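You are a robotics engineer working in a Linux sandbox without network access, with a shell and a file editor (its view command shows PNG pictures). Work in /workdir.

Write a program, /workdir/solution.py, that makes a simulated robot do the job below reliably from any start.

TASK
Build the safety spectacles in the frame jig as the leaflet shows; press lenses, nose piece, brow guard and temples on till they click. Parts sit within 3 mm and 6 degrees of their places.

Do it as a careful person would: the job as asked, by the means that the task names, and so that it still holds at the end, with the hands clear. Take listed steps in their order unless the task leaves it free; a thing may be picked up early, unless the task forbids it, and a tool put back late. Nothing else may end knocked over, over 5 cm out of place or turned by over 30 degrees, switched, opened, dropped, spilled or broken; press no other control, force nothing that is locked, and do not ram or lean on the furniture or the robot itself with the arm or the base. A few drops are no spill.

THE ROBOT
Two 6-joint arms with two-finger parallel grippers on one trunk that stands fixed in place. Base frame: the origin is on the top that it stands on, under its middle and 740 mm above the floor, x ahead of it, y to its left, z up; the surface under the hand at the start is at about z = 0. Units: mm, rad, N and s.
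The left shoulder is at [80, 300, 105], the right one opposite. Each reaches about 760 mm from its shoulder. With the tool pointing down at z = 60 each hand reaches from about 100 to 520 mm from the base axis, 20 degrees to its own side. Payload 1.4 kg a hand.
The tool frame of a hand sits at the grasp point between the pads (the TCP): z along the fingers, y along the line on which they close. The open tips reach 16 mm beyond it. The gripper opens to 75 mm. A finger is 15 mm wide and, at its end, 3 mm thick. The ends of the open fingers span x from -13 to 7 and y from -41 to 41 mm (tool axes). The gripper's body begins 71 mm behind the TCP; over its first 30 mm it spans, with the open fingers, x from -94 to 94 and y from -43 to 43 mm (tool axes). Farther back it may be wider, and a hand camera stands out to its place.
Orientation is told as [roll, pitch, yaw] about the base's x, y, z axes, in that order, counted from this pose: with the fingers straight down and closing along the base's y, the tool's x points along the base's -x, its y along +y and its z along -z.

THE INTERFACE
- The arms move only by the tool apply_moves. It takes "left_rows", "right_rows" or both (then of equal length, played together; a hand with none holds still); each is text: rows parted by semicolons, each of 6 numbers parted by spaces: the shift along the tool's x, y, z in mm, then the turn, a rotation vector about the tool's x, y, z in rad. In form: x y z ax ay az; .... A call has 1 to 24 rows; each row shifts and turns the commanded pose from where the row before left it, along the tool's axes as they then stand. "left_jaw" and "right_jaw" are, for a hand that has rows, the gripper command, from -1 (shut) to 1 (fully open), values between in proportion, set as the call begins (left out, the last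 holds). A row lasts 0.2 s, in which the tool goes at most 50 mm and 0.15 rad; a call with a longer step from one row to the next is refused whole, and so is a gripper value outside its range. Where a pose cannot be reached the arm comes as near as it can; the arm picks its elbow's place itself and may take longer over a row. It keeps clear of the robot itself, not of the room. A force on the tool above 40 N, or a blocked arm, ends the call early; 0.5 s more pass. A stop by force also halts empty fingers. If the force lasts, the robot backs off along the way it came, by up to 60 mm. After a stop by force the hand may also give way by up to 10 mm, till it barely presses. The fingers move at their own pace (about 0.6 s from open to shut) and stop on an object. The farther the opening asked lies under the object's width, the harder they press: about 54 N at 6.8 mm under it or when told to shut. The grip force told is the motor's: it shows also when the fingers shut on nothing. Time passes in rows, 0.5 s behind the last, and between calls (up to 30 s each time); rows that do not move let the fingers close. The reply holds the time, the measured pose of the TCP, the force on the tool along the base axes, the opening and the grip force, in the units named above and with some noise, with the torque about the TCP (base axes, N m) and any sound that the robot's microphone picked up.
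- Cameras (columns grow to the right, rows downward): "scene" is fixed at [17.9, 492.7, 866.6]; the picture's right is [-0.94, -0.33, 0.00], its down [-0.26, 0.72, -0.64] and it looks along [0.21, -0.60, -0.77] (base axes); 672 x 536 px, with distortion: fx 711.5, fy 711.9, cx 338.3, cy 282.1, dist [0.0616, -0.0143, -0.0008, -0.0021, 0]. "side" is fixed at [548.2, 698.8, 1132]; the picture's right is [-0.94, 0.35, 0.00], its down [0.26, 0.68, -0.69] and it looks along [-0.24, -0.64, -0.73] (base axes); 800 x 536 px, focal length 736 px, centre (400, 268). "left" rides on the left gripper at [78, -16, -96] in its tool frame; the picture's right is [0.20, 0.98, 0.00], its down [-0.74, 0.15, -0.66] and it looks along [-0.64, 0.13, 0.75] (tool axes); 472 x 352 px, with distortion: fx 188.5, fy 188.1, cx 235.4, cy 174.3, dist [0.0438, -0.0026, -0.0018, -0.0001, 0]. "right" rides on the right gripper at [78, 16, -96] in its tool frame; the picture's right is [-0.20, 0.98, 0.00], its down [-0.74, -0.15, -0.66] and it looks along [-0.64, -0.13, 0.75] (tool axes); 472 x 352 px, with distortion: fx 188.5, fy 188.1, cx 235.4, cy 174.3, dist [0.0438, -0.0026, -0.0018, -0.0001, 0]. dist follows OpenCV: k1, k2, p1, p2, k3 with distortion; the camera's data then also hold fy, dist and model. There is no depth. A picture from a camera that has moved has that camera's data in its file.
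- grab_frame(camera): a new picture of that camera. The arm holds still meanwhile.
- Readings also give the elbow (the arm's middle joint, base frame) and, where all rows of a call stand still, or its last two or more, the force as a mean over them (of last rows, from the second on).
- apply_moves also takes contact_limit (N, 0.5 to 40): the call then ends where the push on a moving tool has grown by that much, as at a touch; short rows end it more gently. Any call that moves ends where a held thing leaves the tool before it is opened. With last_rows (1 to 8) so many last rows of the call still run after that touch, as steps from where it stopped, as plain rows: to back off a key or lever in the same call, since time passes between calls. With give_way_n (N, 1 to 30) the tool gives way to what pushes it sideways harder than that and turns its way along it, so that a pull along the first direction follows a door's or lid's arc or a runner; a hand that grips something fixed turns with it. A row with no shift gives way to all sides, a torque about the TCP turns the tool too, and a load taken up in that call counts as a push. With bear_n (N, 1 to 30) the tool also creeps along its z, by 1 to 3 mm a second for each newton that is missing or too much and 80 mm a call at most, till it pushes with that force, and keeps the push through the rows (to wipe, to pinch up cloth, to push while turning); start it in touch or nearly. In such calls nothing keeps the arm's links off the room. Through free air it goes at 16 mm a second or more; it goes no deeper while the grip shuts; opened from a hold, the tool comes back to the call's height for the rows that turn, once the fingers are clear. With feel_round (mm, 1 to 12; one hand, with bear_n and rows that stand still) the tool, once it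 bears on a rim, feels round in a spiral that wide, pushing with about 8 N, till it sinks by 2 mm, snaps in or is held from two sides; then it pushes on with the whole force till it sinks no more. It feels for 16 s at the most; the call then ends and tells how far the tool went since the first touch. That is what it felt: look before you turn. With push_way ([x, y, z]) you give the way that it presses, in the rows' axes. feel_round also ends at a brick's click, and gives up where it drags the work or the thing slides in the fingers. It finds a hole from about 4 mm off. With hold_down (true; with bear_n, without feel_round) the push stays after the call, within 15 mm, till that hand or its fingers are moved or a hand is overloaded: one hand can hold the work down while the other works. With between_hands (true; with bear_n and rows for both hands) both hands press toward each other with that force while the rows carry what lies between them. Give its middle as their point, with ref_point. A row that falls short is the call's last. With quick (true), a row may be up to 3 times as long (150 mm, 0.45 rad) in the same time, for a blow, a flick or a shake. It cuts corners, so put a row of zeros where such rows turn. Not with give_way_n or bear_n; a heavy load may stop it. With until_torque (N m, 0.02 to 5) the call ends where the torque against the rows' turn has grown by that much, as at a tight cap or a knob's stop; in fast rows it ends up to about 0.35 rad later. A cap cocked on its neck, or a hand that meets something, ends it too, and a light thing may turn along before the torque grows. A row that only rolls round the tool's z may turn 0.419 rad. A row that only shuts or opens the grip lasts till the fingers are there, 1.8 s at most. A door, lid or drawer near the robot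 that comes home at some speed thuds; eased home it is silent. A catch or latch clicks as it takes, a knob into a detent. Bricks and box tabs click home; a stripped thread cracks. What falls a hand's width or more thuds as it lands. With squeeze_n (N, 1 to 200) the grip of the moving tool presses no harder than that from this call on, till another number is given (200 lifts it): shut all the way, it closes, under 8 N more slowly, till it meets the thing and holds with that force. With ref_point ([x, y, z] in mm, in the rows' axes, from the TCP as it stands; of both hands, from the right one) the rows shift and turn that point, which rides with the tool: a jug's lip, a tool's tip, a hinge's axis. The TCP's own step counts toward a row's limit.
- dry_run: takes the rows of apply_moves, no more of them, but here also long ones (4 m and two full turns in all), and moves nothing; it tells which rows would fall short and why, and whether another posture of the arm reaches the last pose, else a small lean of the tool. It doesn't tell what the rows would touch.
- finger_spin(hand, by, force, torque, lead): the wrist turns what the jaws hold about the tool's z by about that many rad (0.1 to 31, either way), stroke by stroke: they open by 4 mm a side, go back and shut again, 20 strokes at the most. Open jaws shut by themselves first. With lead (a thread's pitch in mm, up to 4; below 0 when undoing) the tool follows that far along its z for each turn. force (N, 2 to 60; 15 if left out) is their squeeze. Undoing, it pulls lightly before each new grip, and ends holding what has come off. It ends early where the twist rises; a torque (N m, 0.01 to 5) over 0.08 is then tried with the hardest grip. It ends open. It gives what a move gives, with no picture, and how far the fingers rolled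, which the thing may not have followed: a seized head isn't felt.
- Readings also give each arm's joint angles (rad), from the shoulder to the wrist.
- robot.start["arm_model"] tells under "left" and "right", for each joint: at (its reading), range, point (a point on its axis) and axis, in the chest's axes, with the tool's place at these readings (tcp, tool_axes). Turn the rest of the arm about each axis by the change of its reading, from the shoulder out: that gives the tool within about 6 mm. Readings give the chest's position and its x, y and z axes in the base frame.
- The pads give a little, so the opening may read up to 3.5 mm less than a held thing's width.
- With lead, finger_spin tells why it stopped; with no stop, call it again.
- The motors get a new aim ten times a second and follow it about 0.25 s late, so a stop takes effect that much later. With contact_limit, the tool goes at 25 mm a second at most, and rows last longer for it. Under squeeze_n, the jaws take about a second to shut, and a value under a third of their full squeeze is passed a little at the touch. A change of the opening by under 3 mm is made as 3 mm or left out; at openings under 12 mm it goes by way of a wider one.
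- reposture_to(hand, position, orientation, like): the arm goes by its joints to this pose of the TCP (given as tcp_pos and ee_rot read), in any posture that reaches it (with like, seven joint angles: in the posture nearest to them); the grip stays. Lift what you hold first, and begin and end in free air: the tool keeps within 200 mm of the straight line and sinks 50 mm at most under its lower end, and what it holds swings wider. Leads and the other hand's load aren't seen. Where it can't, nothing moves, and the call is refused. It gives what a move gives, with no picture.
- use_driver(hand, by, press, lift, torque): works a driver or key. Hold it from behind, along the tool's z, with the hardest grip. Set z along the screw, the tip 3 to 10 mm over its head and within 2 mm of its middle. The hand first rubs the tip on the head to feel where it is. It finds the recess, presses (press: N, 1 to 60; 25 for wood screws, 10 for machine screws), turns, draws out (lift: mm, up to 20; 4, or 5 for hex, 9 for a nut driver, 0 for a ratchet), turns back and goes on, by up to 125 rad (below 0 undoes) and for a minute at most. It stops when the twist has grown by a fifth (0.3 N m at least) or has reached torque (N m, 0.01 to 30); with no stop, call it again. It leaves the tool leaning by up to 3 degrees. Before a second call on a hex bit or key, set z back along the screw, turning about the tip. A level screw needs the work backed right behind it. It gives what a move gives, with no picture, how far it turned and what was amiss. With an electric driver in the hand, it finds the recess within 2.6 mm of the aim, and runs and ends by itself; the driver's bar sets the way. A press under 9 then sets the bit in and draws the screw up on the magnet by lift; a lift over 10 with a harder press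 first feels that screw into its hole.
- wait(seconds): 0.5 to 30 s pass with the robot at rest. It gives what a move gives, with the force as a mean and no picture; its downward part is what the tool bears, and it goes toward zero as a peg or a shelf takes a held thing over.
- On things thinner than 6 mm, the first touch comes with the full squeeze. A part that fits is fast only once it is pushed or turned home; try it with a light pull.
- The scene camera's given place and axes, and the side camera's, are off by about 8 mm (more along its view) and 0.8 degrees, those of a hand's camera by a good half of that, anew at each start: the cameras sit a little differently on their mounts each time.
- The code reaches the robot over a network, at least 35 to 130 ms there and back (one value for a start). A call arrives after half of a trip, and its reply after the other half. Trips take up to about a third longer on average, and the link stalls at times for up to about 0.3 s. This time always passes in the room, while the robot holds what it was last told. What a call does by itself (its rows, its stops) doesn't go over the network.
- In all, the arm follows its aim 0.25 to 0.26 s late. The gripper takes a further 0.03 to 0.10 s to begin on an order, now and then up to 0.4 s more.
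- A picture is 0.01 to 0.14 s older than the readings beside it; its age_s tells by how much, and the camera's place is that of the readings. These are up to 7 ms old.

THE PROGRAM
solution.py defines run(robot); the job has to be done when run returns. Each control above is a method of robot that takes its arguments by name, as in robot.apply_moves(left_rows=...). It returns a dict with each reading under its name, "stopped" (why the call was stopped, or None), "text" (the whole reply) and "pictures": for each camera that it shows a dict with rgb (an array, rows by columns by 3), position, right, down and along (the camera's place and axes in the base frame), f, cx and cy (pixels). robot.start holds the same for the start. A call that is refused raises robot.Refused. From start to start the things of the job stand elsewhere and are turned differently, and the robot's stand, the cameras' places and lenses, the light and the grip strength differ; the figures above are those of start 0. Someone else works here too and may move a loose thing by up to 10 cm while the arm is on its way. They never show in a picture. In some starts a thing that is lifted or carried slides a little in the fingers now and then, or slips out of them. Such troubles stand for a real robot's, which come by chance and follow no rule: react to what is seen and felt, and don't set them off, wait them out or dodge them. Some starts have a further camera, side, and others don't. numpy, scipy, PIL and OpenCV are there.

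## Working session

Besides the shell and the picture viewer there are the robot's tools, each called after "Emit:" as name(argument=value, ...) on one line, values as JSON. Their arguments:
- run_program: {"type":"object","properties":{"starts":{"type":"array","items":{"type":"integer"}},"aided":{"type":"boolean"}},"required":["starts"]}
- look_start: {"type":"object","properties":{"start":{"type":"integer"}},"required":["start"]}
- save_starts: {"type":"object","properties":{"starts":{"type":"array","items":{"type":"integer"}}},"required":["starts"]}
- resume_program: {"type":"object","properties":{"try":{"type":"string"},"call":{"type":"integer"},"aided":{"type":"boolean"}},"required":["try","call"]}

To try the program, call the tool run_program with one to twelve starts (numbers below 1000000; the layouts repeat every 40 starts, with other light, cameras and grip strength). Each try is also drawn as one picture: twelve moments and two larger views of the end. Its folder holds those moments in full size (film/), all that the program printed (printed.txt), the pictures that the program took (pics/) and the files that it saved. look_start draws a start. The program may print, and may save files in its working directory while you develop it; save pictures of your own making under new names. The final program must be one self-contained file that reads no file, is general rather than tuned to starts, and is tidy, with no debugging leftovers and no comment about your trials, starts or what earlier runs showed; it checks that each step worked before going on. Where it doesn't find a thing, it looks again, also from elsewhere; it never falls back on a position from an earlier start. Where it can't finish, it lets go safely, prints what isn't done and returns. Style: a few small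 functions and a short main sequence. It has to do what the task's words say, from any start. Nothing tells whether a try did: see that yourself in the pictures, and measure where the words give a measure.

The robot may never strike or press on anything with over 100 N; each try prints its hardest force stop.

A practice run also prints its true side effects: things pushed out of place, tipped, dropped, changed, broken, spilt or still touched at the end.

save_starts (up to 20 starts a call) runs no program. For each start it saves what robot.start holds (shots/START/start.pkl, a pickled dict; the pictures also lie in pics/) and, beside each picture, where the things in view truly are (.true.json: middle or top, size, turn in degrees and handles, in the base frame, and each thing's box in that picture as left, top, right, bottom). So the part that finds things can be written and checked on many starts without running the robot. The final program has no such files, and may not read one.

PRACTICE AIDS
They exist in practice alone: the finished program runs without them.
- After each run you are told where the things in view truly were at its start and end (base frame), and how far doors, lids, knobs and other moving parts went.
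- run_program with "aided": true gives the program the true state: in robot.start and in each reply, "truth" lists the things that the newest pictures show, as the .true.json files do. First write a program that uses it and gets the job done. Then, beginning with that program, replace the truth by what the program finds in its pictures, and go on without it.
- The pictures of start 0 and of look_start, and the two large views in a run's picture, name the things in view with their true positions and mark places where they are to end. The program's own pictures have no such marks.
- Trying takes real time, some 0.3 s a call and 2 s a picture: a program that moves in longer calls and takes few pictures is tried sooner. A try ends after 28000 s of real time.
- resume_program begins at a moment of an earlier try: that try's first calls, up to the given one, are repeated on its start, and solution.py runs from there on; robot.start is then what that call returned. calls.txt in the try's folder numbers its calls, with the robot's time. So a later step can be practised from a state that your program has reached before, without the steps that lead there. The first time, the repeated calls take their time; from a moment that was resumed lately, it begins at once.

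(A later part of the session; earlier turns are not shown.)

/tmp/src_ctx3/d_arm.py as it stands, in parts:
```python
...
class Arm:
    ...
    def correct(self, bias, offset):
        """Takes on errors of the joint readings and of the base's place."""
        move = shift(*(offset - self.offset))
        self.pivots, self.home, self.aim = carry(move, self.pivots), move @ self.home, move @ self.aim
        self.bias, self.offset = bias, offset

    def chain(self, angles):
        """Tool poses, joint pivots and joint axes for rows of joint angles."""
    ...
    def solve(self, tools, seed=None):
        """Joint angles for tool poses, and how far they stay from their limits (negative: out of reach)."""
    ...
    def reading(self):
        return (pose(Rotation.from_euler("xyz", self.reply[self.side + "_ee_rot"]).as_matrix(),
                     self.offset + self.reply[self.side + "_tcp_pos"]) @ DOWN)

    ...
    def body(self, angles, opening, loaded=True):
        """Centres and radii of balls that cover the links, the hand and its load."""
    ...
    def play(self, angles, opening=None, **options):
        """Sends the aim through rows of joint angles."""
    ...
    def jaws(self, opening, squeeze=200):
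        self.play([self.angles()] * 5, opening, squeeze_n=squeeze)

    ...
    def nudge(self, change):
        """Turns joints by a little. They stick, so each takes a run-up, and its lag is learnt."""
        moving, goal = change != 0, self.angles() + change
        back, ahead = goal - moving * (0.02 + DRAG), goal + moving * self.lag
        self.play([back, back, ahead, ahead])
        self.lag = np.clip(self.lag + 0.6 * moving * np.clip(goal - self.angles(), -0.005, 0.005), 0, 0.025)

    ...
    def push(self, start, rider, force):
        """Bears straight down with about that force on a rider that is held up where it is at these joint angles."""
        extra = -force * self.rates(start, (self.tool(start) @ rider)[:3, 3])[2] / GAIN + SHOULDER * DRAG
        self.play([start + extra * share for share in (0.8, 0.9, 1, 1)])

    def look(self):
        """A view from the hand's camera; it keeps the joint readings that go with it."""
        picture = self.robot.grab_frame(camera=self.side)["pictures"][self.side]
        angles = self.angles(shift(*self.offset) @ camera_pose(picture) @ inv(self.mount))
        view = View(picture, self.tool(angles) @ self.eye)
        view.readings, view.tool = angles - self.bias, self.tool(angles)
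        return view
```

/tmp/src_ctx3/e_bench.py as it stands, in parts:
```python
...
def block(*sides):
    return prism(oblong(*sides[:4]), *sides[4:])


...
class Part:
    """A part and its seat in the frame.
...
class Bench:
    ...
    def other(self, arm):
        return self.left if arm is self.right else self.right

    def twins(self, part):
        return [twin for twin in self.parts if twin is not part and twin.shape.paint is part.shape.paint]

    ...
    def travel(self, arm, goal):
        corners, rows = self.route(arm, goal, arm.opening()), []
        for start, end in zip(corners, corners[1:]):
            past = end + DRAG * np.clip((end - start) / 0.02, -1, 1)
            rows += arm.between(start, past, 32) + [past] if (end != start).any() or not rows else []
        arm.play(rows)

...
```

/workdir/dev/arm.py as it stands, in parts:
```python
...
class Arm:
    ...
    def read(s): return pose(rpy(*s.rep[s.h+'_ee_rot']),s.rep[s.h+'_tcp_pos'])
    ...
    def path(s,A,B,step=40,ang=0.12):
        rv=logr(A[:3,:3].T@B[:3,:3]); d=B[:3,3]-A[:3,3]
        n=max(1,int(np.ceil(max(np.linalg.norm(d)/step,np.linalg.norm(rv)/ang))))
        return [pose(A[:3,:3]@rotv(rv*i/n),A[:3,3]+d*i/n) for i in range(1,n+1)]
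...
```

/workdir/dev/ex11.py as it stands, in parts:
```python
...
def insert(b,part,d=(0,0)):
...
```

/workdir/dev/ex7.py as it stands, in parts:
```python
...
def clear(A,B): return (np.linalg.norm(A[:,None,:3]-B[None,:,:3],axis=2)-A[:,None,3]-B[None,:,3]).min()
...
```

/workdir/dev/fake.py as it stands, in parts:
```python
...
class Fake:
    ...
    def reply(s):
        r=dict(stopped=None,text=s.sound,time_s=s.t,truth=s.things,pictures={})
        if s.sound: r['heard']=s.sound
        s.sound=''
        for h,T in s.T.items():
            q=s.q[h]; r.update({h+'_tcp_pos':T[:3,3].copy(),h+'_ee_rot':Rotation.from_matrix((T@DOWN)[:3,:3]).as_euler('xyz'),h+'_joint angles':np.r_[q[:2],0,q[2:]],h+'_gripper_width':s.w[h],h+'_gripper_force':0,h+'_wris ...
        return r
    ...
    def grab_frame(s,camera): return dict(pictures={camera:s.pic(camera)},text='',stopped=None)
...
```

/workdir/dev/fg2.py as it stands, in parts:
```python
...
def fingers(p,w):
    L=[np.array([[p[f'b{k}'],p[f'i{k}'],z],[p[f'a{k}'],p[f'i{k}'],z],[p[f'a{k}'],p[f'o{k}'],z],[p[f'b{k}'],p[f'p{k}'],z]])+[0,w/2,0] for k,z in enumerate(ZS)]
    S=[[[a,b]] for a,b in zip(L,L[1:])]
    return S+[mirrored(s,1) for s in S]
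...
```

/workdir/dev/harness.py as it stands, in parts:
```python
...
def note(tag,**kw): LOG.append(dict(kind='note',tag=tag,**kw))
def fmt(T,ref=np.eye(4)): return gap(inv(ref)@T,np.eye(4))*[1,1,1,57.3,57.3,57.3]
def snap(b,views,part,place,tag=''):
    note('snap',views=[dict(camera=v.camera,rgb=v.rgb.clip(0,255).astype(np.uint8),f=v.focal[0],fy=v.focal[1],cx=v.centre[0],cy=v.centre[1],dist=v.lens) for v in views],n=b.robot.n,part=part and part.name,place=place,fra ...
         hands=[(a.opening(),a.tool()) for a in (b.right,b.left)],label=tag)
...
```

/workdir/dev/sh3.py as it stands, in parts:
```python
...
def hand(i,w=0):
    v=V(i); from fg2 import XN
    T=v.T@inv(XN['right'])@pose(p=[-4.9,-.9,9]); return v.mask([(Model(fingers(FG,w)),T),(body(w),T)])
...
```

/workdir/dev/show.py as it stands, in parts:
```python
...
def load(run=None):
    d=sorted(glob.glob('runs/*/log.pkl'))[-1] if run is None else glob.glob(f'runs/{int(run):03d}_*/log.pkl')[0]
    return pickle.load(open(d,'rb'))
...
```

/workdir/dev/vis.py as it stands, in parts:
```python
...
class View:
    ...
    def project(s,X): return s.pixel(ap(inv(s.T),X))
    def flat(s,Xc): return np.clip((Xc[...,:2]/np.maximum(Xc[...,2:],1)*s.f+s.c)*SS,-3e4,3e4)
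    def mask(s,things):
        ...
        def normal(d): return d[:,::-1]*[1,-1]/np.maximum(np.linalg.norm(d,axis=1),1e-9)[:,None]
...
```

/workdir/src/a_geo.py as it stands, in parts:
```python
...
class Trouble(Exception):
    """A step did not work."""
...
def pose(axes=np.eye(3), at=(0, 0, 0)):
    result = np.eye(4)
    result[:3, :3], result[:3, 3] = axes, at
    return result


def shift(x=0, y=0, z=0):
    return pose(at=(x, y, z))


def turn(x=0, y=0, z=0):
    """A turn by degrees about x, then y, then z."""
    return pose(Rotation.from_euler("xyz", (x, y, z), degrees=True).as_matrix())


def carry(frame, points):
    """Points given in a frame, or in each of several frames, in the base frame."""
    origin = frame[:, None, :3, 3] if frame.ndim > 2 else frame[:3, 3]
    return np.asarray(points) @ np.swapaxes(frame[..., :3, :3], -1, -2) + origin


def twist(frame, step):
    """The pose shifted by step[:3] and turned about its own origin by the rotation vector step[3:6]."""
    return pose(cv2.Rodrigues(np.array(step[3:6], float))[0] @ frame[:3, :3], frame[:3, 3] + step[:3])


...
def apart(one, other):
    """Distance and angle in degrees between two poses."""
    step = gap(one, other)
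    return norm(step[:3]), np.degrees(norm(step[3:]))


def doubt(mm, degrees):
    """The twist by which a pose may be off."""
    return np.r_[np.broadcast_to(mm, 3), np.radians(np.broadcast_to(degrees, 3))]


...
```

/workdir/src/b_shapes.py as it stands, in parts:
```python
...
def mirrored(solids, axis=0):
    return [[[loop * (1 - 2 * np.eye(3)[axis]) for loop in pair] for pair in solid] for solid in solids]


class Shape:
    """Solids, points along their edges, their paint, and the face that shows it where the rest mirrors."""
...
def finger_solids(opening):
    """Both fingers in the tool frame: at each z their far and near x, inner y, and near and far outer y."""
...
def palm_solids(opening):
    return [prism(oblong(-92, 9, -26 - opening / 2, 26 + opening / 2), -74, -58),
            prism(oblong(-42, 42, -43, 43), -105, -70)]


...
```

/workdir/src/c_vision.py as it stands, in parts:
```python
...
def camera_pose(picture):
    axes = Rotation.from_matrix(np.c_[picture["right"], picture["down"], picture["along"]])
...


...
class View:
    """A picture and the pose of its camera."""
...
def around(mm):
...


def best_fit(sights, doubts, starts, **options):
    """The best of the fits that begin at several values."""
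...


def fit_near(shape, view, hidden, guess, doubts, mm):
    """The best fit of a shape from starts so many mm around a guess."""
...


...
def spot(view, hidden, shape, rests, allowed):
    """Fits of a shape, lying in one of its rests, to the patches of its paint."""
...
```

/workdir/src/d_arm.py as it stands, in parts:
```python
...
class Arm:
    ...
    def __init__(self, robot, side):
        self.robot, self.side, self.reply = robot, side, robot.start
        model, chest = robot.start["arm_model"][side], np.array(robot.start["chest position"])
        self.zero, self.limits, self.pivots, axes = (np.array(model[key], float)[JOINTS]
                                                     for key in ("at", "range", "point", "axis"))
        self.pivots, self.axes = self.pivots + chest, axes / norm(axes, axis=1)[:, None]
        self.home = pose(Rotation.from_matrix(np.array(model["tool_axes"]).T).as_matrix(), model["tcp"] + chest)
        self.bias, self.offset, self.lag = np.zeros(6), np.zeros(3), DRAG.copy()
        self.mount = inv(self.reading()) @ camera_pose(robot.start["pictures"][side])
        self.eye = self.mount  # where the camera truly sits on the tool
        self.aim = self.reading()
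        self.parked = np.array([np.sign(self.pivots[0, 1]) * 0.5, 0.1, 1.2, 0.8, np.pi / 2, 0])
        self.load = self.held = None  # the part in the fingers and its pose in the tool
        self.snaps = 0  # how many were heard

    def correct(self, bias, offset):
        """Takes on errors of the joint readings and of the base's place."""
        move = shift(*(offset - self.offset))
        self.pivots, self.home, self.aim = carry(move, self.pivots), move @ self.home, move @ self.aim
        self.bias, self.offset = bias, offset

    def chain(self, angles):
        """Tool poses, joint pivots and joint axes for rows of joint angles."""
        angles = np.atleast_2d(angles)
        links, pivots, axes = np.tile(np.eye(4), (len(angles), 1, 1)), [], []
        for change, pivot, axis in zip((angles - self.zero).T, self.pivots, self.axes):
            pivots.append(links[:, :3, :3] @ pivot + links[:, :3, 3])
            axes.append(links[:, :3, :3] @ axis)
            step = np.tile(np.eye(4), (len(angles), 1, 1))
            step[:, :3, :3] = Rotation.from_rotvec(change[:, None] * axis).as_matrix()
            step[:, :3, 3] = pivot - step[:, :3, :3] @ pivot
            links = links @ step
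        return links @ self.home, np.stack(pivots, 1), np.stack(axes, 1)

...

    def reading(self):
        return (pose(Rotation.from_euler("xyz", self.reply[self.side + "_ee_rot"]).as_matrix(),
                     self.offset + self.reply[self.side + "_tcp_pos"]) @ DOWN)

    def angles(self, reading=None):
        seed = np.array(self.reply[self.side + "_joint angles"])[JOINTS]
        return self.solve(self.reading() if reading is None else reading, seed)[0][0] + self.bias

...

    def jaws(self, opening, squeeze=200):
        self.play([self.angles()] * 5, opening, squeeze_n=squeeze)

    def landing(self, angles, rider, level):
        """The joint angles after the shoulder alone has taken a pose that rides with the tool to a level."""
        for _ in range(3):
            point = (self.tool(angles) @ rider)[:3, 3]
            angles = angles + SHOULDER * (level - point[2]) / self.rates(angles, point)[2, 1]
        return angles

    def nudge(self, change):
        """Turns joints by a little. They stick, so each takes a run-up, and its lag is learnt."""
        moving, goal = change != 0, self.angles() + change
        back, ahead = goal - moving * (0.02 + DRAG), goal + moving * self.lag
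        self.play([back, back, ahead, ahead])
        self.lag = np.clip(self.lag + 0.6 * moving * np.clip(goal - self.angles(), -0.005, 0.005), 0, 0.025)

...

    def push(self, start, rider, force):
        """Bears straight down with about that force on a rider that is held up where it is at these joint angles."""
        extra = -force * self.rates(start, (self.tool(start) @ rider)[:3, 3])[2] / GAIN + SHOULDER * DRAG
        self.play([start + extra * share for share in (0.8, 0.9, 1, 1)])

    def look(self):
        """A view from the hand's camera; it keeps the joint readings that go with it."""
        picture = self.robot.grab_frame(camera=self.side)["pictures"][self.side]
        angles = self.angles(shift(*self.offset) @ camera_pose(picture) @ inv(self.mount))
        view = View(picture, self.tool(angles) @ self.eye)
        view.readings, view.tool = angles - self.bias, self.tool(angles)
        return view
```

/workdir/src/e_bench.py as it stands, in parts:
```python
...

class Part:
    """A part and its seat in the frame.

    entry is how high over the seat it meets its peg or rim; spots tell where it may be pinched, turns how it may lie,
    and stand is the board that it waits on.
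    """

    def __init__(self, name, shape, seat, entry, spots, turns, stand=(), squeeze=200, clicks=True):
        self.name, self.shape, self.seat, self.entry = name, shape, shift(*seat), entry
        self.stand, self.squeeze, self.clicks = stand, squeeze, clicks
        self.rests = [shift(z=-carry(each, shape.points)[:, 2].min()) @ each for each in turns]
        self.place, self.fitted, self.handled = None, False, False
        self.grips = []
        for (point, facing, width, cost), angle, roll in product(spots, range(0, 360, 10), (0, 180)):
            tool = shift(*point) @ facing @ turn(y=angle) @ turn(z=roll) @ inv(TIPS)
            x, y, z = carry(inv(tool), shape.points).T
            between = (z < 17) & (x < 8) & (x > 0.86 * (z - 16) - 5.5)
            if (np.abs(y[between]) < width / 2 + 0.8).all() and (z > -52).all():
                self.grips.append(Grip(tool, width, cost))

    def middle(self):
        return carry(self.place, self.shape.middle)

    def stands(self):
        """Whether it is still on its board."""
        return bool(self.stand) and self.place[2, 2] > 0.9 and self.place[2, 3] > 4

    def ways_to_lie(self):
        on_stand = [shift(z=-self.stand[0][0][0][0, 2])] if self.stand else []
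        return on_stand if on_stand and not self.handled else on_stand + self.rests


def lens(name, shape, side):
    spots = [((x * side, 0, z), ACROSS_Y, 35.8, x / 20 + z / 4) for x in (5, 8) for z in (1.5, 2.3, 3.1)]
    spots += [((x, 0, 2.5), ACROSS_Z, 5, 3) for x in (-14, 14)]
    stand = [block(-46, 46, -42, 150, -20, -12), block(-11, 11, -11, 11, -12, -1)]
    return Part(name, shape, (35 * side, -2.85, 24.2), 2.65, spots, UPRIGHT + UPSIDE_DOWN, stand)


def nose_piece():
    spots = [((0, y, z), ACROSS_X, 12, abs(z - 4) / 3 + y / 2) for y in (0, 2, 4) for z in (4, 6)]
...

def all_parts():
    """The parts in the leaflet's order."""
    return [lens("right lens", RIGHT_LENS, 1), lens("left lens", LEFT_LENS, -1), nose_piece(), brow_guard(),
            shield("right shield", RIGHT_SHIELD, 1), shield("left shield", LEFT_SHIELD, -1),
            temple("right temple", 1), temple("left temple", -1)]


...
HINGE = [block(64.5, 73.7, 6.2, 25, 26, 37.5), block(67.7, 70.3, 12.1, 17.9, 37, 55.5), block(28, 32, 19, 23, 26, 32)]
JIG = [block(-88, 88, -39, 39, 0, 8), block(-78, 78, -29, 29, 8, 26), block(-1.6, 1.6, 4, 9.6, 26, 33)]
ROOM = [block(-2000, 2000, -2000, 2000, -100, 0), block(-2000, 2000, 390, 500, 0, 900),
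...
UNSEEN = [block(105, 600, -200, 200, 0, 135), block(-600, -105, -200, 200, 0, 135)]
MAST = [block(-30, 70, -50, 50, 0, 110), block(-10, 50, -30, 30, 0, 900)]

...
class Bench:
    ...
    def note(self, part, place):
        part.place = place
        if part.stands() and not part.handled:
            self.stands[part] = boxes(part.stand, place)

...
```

View /workdir/v/s.png

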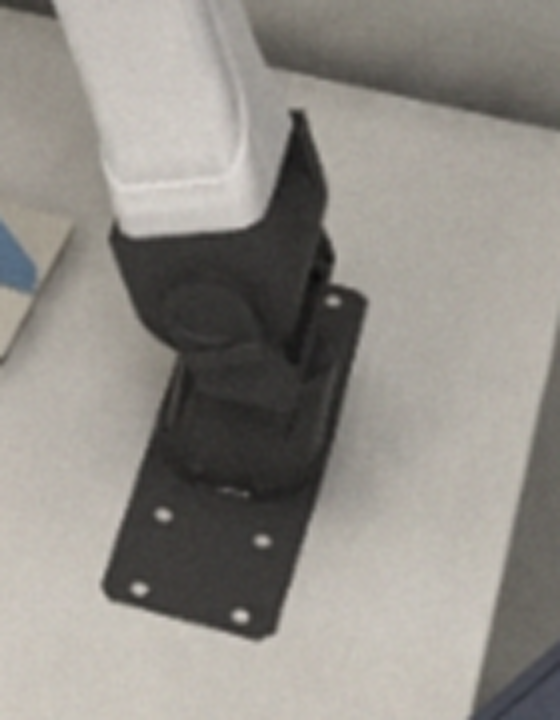

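```bash
cd /workdir; cat > dev/ed.py <<'E'
def sub(f,a,b,c=1):
    f='/workdir/src/'+f+'.py' if '/' not in f else f
    s=open(f).read(); assert s.count(a)>=1,(f,a); assert c==0 or s.count(a)==1,('many',f,a); open(f,'w').write(s.replace(a,b))
def between(f,a,b,new):
    """replace from marker a up to (not including) marker b; b=None -> to the end"""
    f='/workdir/src/'+f+'.py' if '/' not in f else f
    s=open(f).read(); i=s.index(a); j=len(s) if b is None else s.index(b,i+1); open(f,'w').write(s[:i]+new+s[j:])
E
python - <<'E'
import sys; sys.path.insert(0,'dev')
from ed import *
f='d_arm'
sub(f,'self.bias, self.offset, self.lag = np.zeros(6), np.zeros(3), DRAG.copy()','self.bias, self.base, self.lags = np.zeros(6), np.eye(4), {1: DRAG.copy(), -1: DRAG.copy()}')
sub(f,'self.load = self.held = None  # the part in the fingers and its pose in the tool','self.load = self.grip = self.held = None  # the part in the fingers, the grip meant, and its pose in the tool')
between(f,'    def correct(','    def chain(','''    def move_base(self, move):
        """Takes on an error of the base's pose."""
        self.pivots, self.axes = carry(move, self.pivots), self.axes @ move[:3, :3].T
        self.home, self.aim, self.base = move @ self.home, move @ self.aim, move @ self.base

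''')
between(f,'    def reading(','    def angles(','''    def reading(self):
        axes = Rotation.from_euler("xyz", self.reply[self.side + "_ee_rot"]).as_matrix()
        return self.base @ pose(axes, self.reply[self.side + "_tcp_pos"]) @ DOWN

''')
between(f,'    def jaws(','    def landing(','''    def jaws(self, opening, squeeze=200):
        """Opens or shuts the fingers and waits till they rest."""
        self.play([self.angles()] * 4, opening, squeeze_n=squeeze)
        for _ in range(5):
            before = self.opening()
            if abs(before - opening) < 1:
                break
            self.play([self.angles()] * 2)
            if abs(self.opening() - before) < 0.3:
                break

''')
between(f,'    def nudge(','    def push(','''    def nudge(self, change, ways):
        """Turns joints by a little. They stick, so each takes a run-up in one of two ways, and its lag is learnt."""
        ways, goal = ways * (change != 0), self.angles() + change
        lags = np.where(ways > 0, self.lags[1], self.lags[-1])
        back, ahead = goal - ways * (0.02 + DRAG), goal + ways * lags
        self.play([back, back, ahead, ahead])
        for way, lags in self.lags.items():
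            learnt = 0.6 * (ways == way) * np.clip(way * (goal - self.angles()), -0.005, 0.005)
            self.lags[way] = np.clip(lags + learnt, 0.002, 0.02)

    def line_up(self, rider, goal, within, clear=(1, 1)):
        """Sets the wrist so that a landing takes the rider to within so many mm of the goal.

        The run-ups swing toward the side that is clear.
        """
        for attempt in range(8):
            landing = self.landing(self.angles(), rider, goal[2, 3])
            place = self.tool(landing) @ rider
            rates = self.rates(landing, place[:3, 3])
            rates = (rates - np.outer(rates[:, 1], rates[2] / rates[2, 1]))[[0, 1, 5], 3:]
            change = np.linalg.solve(rates, gap(goal, place)[[0, 1, 5]])
            change *= np.abs(change) > within / np.array([240, 190, 35])
            if not change.any():
                break
            ways = np.where(clear @ rates[:2] > 50, -1, 1)
            self.nudge(np.r_[0, 0, 0, np.clip(change, -0.05, 0.05)], np.r_[1, 1, 1, ways])
        print("     line", self.robot.n, attempt, gap(goal, place)[[0, 1, 5]] * [1, 1, 57.3], self.lags[1][3:] * 1e3, self.lags[-1][3:] * 1e3)  #D

    def level(self, rider):
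        return (self.tool() @ rider)[2, 3]

    def land(self, rider, level):
        """Takes the rider to a level by the shoulder alone, while friction holds the other joints."""
        start = self.angles()
        goal = self.landing(start, rider, level)
        drag = SHOULDER * self.lags[1] * np.sign(goal - start)
        self.play([angles + drag for angles in self.between(start, goal, 2) + [goal]])

    def feel(self, rider, high, low):
        """Lands the rider at ever lower levels. Tells whether something has held it up."""
        for level in np.arange(high, low - 2.5, -2.5):
            before = self.level(rider)
            self.land(rider, level)
            print("      feel", self.robot.n, round(level, 1), round(self.level(rider), 2), self.reply[self.side + "_wrist_force"])  #D
            if self.level(rider) > max(level + 2.5, before - 0.9):
                return True
        return False

''')
sub(f,'self.angles(shift(*self.offset) @ camera_pose','self.angles(self.base @ camera_pose')
sub(f,'clear=(1, 1)','clear=(0, 0)')
E
cat > src/f_look.py <<'E'


# ---------------------------------------------------------------- looking

def hidden(bench, view, without=None):
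    """What the robot and the fitted parts cover in a view, but for one part or one arm's fingers."""
    things = [(part.shape.solids, part.place) for part in bench.parts if part.fitted and part is not without]
    things += [(BASES + MAST * int(view.camera[2, 3] > 600), np.eye(4))]
    balls = []
    for arm in (bench.right, bench.left):
        things.append((finger_solids(arm.opening()) * (arm is not without) + palm_solids(arm.opening()), arm.tool()))
        things += [(arm.load.shape.solids, arm.tool() @ arm.held)] if arm.load and arm.load is not without else []
        (centres,), radii = arm.body(arm.angles(), 0)
        balls += zip(carry(inv(view.camera), centres[:21]), radii)
    mask = view.mask(things)
    for centre, radius in balls:
        if centre[2] > 3 * radius:
            size = FINE * view.focal[0] * radius / centre[2]
            cv2.circle(mask, view.spots(centre[None])[0].astype(int), int(size), 1, -1)
    return mask


def viewpoints(bench, arm, point, distance, toward=(0, 0, -1), spread=0.35):
    """Clear joint angles from which the hand's camera sees a point over the fingers, in about the direction toward."""
    ray = np.array([-0.3, -0.06 * np.sign(arm.eye[1, 3]), 0.95])
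    back = inv(pose(Rotation.align_vectors([ray], [(0, 0, 1)])[0].as_matrix(), arm.eye[:3, 3] + distance * ray))
    along = pose(Rotation.align_vectors([toward], [(0, 0.01, 1)])[0].as_matrix(), point)
    leans = sorted(bench.dice.normal(0, spread, (300, 2)), key=norm)
    angles, room = arm.solve([along @ twist(turn(z=bench.dice.uniform(0, 360)), np.r_[0, 0, 0, lean, 0]) @ back
                              for lean in leans])
    angles = angles[room > 0.08][:80]
    return angles[bench.room(arm, angles, arm.opening()) > 15] if len(angles) else angles


def look_at(bench, arm, point, distance, toward=(0, 0, -1), spread=0.35, unlike=()):
    """A view of a point from about so far, if possible from elsewhere than the views in unlike."""
    for wider in (1, 1.15, 1.3, 1.6):
        options = viewpoints(bench, arm, point, distance * wider, toward, spread * wider ** 2)
        if len(options):
            costs = norm(options - arm.angles(), axis=1) + np.arange(len(options)) / 8
            for view in unlike:
                costs -= np.minimum(norm((arm.chain(options)[0] @ arm.eye - view.camera)[:, :3, 3], axis=1), 100) / 6
            bench.travel(arm, options[np.argmin(costs)])
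            return arm.look()
    raise Trouble("no clear place to look from")


def find_eye(arm):
    """Learns where the camera truly sits from its picture of the open fingers."""
    view, opening = arm.look(), arm.opening()
    view.camera = arm.eye
    palm = view.mask([(palm_solids(opening), np.eye(4))])
    fit = fit_near(Shape(finger_solids(opening), GREY), view, palm, np.eye(4), doubt(6, 0.3), 5)
    print("eye", arm.side, fmt(fit.place), round(fit.quality, 2), fit.values[-1])  #D
    arm.eye = inv(fit.place) @ arm.eye if fit.quality > 0.7 else arm.eye
    return fit.quality > 0.7


def fixed_views(bench):
    """Views from the fixed cameras, set right by the frame once that is found."""
    for camera in sorted(set(bench.robot.start["pictures"]) - {"left", "right"}):
        picture = bench.robot.grab_frame(camera=camera)["pictures"][camera]
        view = View(picture, camera_pose(picture))
        if bench.frame is not None:
            fit = fit_near(FRAME, view, hidden(bench, view), bench.frame, doubt(15, 0.8), 15)
            view.camera = bench.frame @ inv(fit.place) @ view.camera if fit.quality > 0.7 else view.camera
        yield view


def overviews(bench):
    """Views of the bench: from the fixed cameras, then from the right hand at one place after another."""
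    yield from fixed_views(bench)
    for reach, bearing in product((260, 400, 170), (25, -15, 55, 5, -45, 40)):
        point = np.r_[bench.right.pivots[0, :2], 0] + carry(turn(z=bearing), (reach, 0, 0))
        try:
            yield look_at(bench, bench.right, point, 250)
        except Trouble:
            continue


def flat(place):
    """The pose on the table under a place."""
    return shift(*place[:2, 3]) @ turn(z=np.degrees(np.arctan2(place[1, 0], place[0, 0])))


def spot_frame(bench, view):
    fits = spot(view, hidden(bench, view), FRAME, UPRIGHT, lambda point: 100 < point[0] < 480 and abs(point[1]) < 500)
    return fits[0].place if fits and fits[0].quality > 0.6 and fits[0].misfit < 0.12 else None


def find_frame(bench):
    for view in overviews(bench):
        place = spot_frame(bench, view)
        if place is not None:
            bench.frame = flat(place)
            return
    raise Trouble("the frame is not to be seen")


def calibrate(bench, arm, count, distance):
    """Learns the errors of an arm's joint readings from views of the frame; the right arm also fixes its place."""
    seen, used, first = [], [arm.angles()], bench.frame
    scales = np.r_[[0.04] * 6, 2, 2, 2, [20, 20, 0.05] if arm is bench.right else [0.1, 0.1, 0.001]]

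    def adopt(values):
        arm.bias, bench.frame = values[:6], twist(first, np.r_[values[9:11], 0, 0, 0, values[11]])
        arm.move_base(shift(*(arm.home - arm.tool(arm.zero + arm.bias) - arm.base)[:3, 3] + values[6:9]))

    def misses(shares):
        adopt(shares * scales)
        cameras = arm.chain([readings + arm.bias for readings, _ in seen])[0] @ arm.eye
        steps = gap(cameras @ np.array([local for _, local in seen]) @ shift(z=25), bench.frame @ shift(z=25))
        return np.r_[(steps * [1, 1, 1, 150, 100, 150]).ravel(), shares]

    for attempt in range(count + 8):
        options = viewpoints(bench, arm, carry(bench.frame, (0, 0, 25)), distance + 10 * attempt % 70, spread=0.45)
        if len(options):
            novelty = norm((options[:, None] - used) * [3, 2, 2, 2, 2, 1], axis=2).min(1)
            used.append(options[np.argmax(novelty) if seen else 0])
            bench.travel(arm, used[-1])
            view = arm.look()
            guess = bench.frame if len(seen) > 1 else spot_frame(bench, view)
            fit = fit_near(FRAME, view, hidden(bench, view), bench.frame if guess is None else guess, doubt(15, 5), 6)
            print("cal", fmt(fit.place, bench.frame), round(fit.quality, 2), fit.counts, fit.values[-1].round(2))  #D
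            if fit.quality > 0.7 and fit.counts[0] > 150:
                seen.append((view.readings, inv(view.camera) @ fit.place))
                result = least_squares(misses, np.zeros(12), loss="soft_l1").x
                adopt(result * scales)
        if len(seen) == count:
            print("bias", arm.side, arm.bias * 1e3, arm.base[:3, 3], fmt(bench.frame), np.std(misses(result)[:-12].reshape(-1, 6), 0))  #D
            return
    raise Trouble("the frame is not to be seen from the hand")


def spot_part(bench, part, view, shunned=(), quality=0.45):
    """Fits of a part to what a view shows on the bench, away from shunned points."""
    def allowed(point):
        x, y, _ = carry(inv(bench.frame), point)
        return -340 < x < 430 and -290 < y < 205

    cover = hidden(bench, view, part)
    if part.shape.paint in (BLACK, NAVY_AND_ORANGE):
        cover |= view.mask([(FRAME.solids, bench.frame)])
    return [fit for fit in spot(view, cover, part.shape, part.ways_to_lie(), allowed)
            if fit.quality > quality and fit.misfit < 0.13
            and all(norm((carry(fit.place, part.shape.middle) - point)[:2]) > 25 for point in shunned)]


def search(bench, parts, shunned=()):
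    """Finds roughly where parts are."""
    for view in overviews(bench):
        for part in parts:
            taken = [twin.middle() for twin in bench.twins(part) if twin.place is not None]
            fits = spot_part(bench, part, view, [*shunned, *taken]) if part.place is None else []
            if fits:
                bench.note(part, fits[0].place)
                print("found", part.name, part.middle(), round(fits[0].quality, 2), round(fits[0].misfit, 3))  #D
        if all(part.place is not None for part in parts):
            return
    raise Trouble("not to be seen: " + ", ".join(part.name for part in parts if part.place is None))


def refit(bench, view, part, place, doubts):
    fit = fit_near(part.shape, view, hidden(bench, view, part), place, doubts, 2.5)
    print("  refit", bench.robot.n, part.name, fit.values[:6] * DEG, round(fit.quality, 2), fit.counts, fit.values[-1].round(2))  #D
    snap(bench, [view], part, fit.place)  #D
    return fit


def fit_loose(bench, part, view, guesses):
    """The fit of a part to a view and a second one from elsewhere; it lies flat unless it plainly leans."""
    cover = hidden(bench, view, part)
    second = look_at(bench, bench.right, carry(guesses[0], part.shape.middle), 150, spread=0.5, unlike=[view])
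    second_cover = hidden(bench, second, part)

    def fitted(guess, doubts, starts):
        sights = [Sight(part.shape, view, cover, partial(twist, guess)),
                  Sight(part.shape, second, second_cover, lambda values: twist(twist(guess, values), values[6:]))]
        return best_fit(sights, np.r_[doubts, doubt(1, 0.5)], starts)

    ray = view.camera[:3, 3] - guesses[0][:3, 3]
    leans = [(0, 0), (0.4, 0), (-0.4, 0), (0, 0.4), (0, -0.4)][:5 if part.shape is NOSE else 1]
    lying = [fitted(part.settled(guess), doubt([8, 8, 1.5], [1, 1, 15]), [()]) for guess in guesses]
    leaning = [fitted(guess, doubt(10, 30), [np.r_[ray / ray[2] * up, lean] for lean, up in product(leans, (0, 7))])
               for guess in guesses]
    leaning = [fit for fit in leaning if carry(fit.place, part.shape.points)[:, 2].min() > -3]
    fit = max(lying + leaning, key=lambda fit: fit.score * (1.15 if fit in lying else 1))
    print("  loose", bench.robot.n, part.name, carry(fit.place, part.shape.middle), fit.place[2, :3], fit.qualities, [round(f.score) for f in lying], [round(f.score) for f in leaning])  #D
    snap(bench, [view, second], part, fit.place)  #D
    return fit


def close_look(bench, part, kind, view):
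    """The fit of a kind of part to a view of where the part should be, or None."""
    fits = [fit for fit in spot_part(bench, kind, view, quality=0.3)
            if norm(carry(fit.place, kind.shape.middle) - part.middle()) < (35 if part.stands() else 150)]
    print("locate", kind.name, " ".join(f"{f.quality:.2f}/{f.misfit:.3f}/{f.counts[0]}" for f in fits))  #D
    if fits:
        fit = (refit(bench, view, kind, kind.settled(fits[0].place), doubt([5, 5, 1.5], [1, 1, 5])) if part.stands()
               else fit_loose(bench, kind, view, [fit.place for fit in fits[:3]]))
        return fit if fit.qualities.mean() > 0.55 else None


def locate(bench, part):
    """Finds from close by just how a part lies; where it is not, searches again."""
    shunned, views = [], []
    for _ in range(8):
        if part.place is None:
            search(bench, [part], shunned)
        side = part.place[:3, 0] * np.sign(part.place[1, 0]) * (part.stands() and part.entry > 8)
        try:
            views.append(look_at(bench, bench.right, part.middle(), 150, (0, 0, -1) - 0.7 * side, unlike=views))
        except Trouble:
            shunned, views, part.place = shunned + [part.middle()], [], None
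            continue
        kinds = [part] + [twin for twin in bench.twins(part)
                          if twin.shape is not part.shape and not (twin.handled or part.handled)]
        fits = {kind: close_look(bench, part, kind, views[-1]) for kind in kinds}
        kind = max(kinds, key=lambda kind: fits[kind].score if fits[kind] else 0)
        if kind is not part:
            part.place, views = kind.place, []
        if fits[kind]:
            bench.note(kind, fits[kind].place)
            if kind is part:
                return
        elif len(views) > 1:
            shunned, views, part.place = shunned + [part.middle()], [], None
    raise Trouble(f"the {part.name} is not to be seen from close by")


IN_HAND = doubt([2, 0.7, 2], [0.7, 2, 0.7])


def slid(held, step):
    """The pose in the tool of a part that has slid about the fingertips."""
    return twist(TIPS, step) @ inv(TIPS) @ held


def sight_frame(bench, part=None, touching=False):
    """Notes how the frame lies and how a part sits in the right hand, which may be touching its peg or rim."""
    arm = bench.right
    view = arm.look()
    frame, held = flat(bench.frame), arm.held
    sights = [Sight(FRAME, view, hidden(bench, view), lambda values: twist(frame, values[6:]))]
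    if part:
        sights.append(Sight(part.shape, view, hidden(bench, view, part), lambda values: view.tool @ slid(held, values)))

    def felt(values):
        feet = carry(inv(sights[0].where(values) @ part.seat) @ sights[1].where(values), part.feet)
        return (feet[:, 2].min() - part.entry) / 0.25

    starts = [np.r_[0, 0, 0, 0, 0, 0, step] for step in around(2)] + [step for step in around(2)[1:] if part]
    fit = best_fit(sights, np.r_[IN_HAND, doubt([3, 3, 1.5], [0.5, 0.5, 1])], starts, **({"felt": felt} if touching else {}))
    print("  sight", bench.robot.n, "touch" * touching, "frame", fmt(fit.place), "slid", fit.values[:6] * DEG, fit.qualities, fit.counts, fit.values[12:])  #D
    if fit.quality < 0.45 or fit.qualities[-1] < 0.3:
        raise Trouble("the frame or the part in hand is not as expected")
    bench.frame, arm.held = fit.place, slid(held, fit.values) if part else held
    for each in bench.parts:
        each.place = bench.frame @ each.seat if each.fitted else each.place
    snap(bench, [view], part, view.tool @ arm.held if part else bench.frame, "touch" * touching)  #D
    if part: print("   off", fmt(arm.tool() @ arm.held, bench.frame @ part.seat))  #D


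def sight_hands(bench, part, giver, mm, degrees):
    """Learns from both hands' cameras how a part sits in the giver's hand and how the hands stand to each other."""
    right, left, held = bench.right, bench.left, giver.held
    views, tips = {arm: arm.look() for arm in (right, left)}, left.tool() @ TIPS

    def error(values):
        return twist(tips, values[6:]) @ inv(tips)

    def seen(owner, looker, local):
        """Where the camera of one hand, taken to be where it is read, sees what rides with either hand."""
        def where(values):
            moves = {right: np.eye(4), left: error(values)}
            return inv(moves[looker]) @ moves[owner] @ views[owner].tool @ local(values)
        return where

    sights = [Sight(part.shape, view, hidden(bench, view, part), seen(giver, arm, partial(slid, held)))
              for arm, view in views.items()]
    sights += [Sight(Shape(finger_solids(arm.opening()), GREY, 2.5), views[other], hidden(bench, views[other], arm),
                     seen(arm, other, lambda values: np.eye(4))) for arm, other in ((right, left), (left, right))]
    fit = best_fit(sights, np.r_[IN_HAND, doubt(mm, degrees)], [np.r_[0, 0, 0, 0, 0, 0, step] for step in around(mm)])
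    print("  hands", bench.robot.n, "slid", fit.values[:6] * DEG, "left", fit.values[6:12] * DEG, fit.qualities, fit.counts)  #D
    if fit.qualities[:2].min() < 0.4:
        raise Trouble(f"the {part.name} is not as expected in the hand")
    giver.held = slid(held, fit.values)
    left.move_base(error(fit.values))
    views[left].camera = error(fit.values) @ views[left].camera  #D
    snap(bench, views.values(), part, giver.tool() @ giver.held, "hands")  #D
E
python - <<'E'
import sys; sys.path.insert(0,'/workdir/dev')
from ed import *
f='e_bench'
between(f,'class Part:','def all_parts','''class Part:
    """A part and its seat in the frame.

    Its feet meet the peg or rim at entry mm over the seat, and it is on once it has sunk from there by sink.
    spots tell where it may be pinched, turns how it may lie, and stand is the board that it waits on.
    """

    def __init__(self, name, shape, seat, entry, sink, spots, turns, feet=((0, 0, 0),), stand=(), squeeze=200):
        self.name, self.shape, self.seat, self.entry, self.sink = name, shape, shift(*seat), entry, sink
        self.feet, self.stand, self.squeeze = feet, stand, squeeze
        self.rests = [shift(z=-carry(each, shape.points)[:, 2].min()) @ each for each in turns]
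        self.place, self.fitted, self.handled = None, False, False
        self.grips = []
        for (point, facing, width, cost), angle, roll in product(spots, range(0, 360, 10), (0, 180)):
            tool = shift(*point) @ facing @ turn(y=angle) @ turn(z=roll) @ inv(TIPS)
            x, y, z = carry(inv(tool), shape.points).T
            between = (z < 17) & (x < 8) & (x > 0.86 * (z - 16) - 5.5)
            if (np.abs(y[between]) < width / 2 + 0.8).all() and (z > -52).all():
                self.grips.append(Grip(tool, width, cost))

    def middle(self):
        return carry(self.place, self.shape.middle)

    def stands(self):
        """Whether it is still on its board."""
        return bool(self.stand) and not self.handled

    def ways_to_lie(self):
        on_stand = [shift(z=-self.stand[0][0][0][0, 2])] if self.stand else []
        return on_stand if self.stands() else on_stand + self.rests

    def settled(self, place):
        """The nearest pose in which it lies in one of its ways."""
        rests = [flat(place @ inv(rest)) @ rest for rest in self.ways_to_lie()]
        return min(rests, key=lambda rest: sum(apart(rest, place)))


def lens(name, shape, side):
    spots = [((x * side, 0, z), ACROSS_Y, 35.8, x / 20 + z / 4) for x in (5, 8) for z in (3, 3.6)]
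    spots += [((x, 0, 3), ACROSS_Z, 6, ROUGH) for x in (-14, 14)]
    stand = [block(-46, 46, -42, 150, -20, -12), block(-11, 11, -11, 11, -12, -1)]
    return Part(name, shape, (35 * side, -2.85, 24.2), 2.65, -1, spots, UPRIGHT, [(-17, 18, 0), (17, 18, 0)], stand)


def nose_piece():
    spots = [((0, y, z), ACROSS_X, 12, abs(z - 5) / 3 + y / 2) for y in (0, 2, 4) for z in (5, 7)]
    spots += [((x, y, 6), ACROSS_Z, 12, ROUGH) for x, y in ((0, -2), (0, 2), (8, -15), (-8, -15))]
    for yaw, y in product(range(15, 180, 15), (-6, -1, 4)):
        points = carry(turn(z=-yaw), NOSE.points)
        span = points[np.abs(points[:, 1] - y) < 6, 0]
        middle = carry(turn(z=yaw), ((span.min() + span.max()) / 2, y, 5))
        spots.append((middle, turn(z=yaw) @ ACROSS_X, np.ptp(span), ROUGH + np.ptp(span) / 10))
    turns = UPRIGHT + [turn(y=90) @ turn(z=-12), turn(y=-90) @ turn(z=12), turn(x=-90)]
    return Part("nose piece", NOSE, (0, 6.8, 26.85), 6.15, 2, spots, turns, squeeze=12)


def brow_guard():
    spots = [((x, 0, 6), ACROSS_Y, 8, abs(abs(x) - 17) / 10) for x in (-42, -22, -17, 17, 22, 42)]
    spots += [((x, y, 6.4), ACROSS_Z, 12.8, 1) for x in (-8, 0, 8) for y in (-1.5, 1.5)]
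    turns = UPRIGHT + UPSIDE_DOWN + ON_EDGE
    return Part("brow guard", GUARD, (0, 21, 26.85), 5.15, 1.6, spots, turns, [(-30, 0, 0), (30, 0, 0)])


PEG = [block(-46, 46, -40, 40, -8, 0), block(-1.3, 1.3, -3, 3, 0, 12)]


def shield(name, shape, side):
    spots = [((5 * side, y, z), ACROSS_X, 1.6, cost) for y, z, cost in ((-2, 26, 0), (-8, 18, 1), (-20, 10, 2))]
    spots += [((5 * side, -13.6, 5), ACROSS_Y, 41.1, 6)]
    return Part(name, shape, (69 * side, 15, 37.5), 18, 5, spots, UPRIGHT + ON_SIDE, stand=PEG)


def temple(name, side):
    spots = [((0, 0, z), facing, width, cost + abs(z - 45) / 20) for z in (30, 45, 60)
             for facing, width, cost in ((ACROSS_X, 4.2, 0), (ACROSS_Y, 12.3 - z / 12.4, 3))]
    return Part(name, TEMPLE, (69 * side, 15, 44.3), 11.2, 5, spots, ON_SIDE, stand=PEG)


''')
sub(f,'MAST = [','BASES = [block(22, 98, 198, 402, 0, 12), block(22, 98, 262, 338, 0, 70)]\nBASES += mirrored(BASES, 1)\nMAST = [')
sub(f,'block(-78, 78, -29, 29, 8, 26)','block(-78, 78, -29, 29, 8, 26.8)')
sub(f,'        if part.stands() and not part.handled:','        if part.stands():')
s=open('/workdir/src/f_look.py').read(); a=s.index('def flat('); b=s.index('def spot_frame'); t=s[a:b]; open('/workdir/src/f_look.py','w').write(s[:a]+s[b:])
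sub('a_geo','def doubt(',t+'def doubt(')
sub('/workdir/dev/harness.py','LOG=[]','LOG=[]; DEG=np.array([1,1,1,57.3,57.3,57.3])')
E
```

```text
(no output)
```

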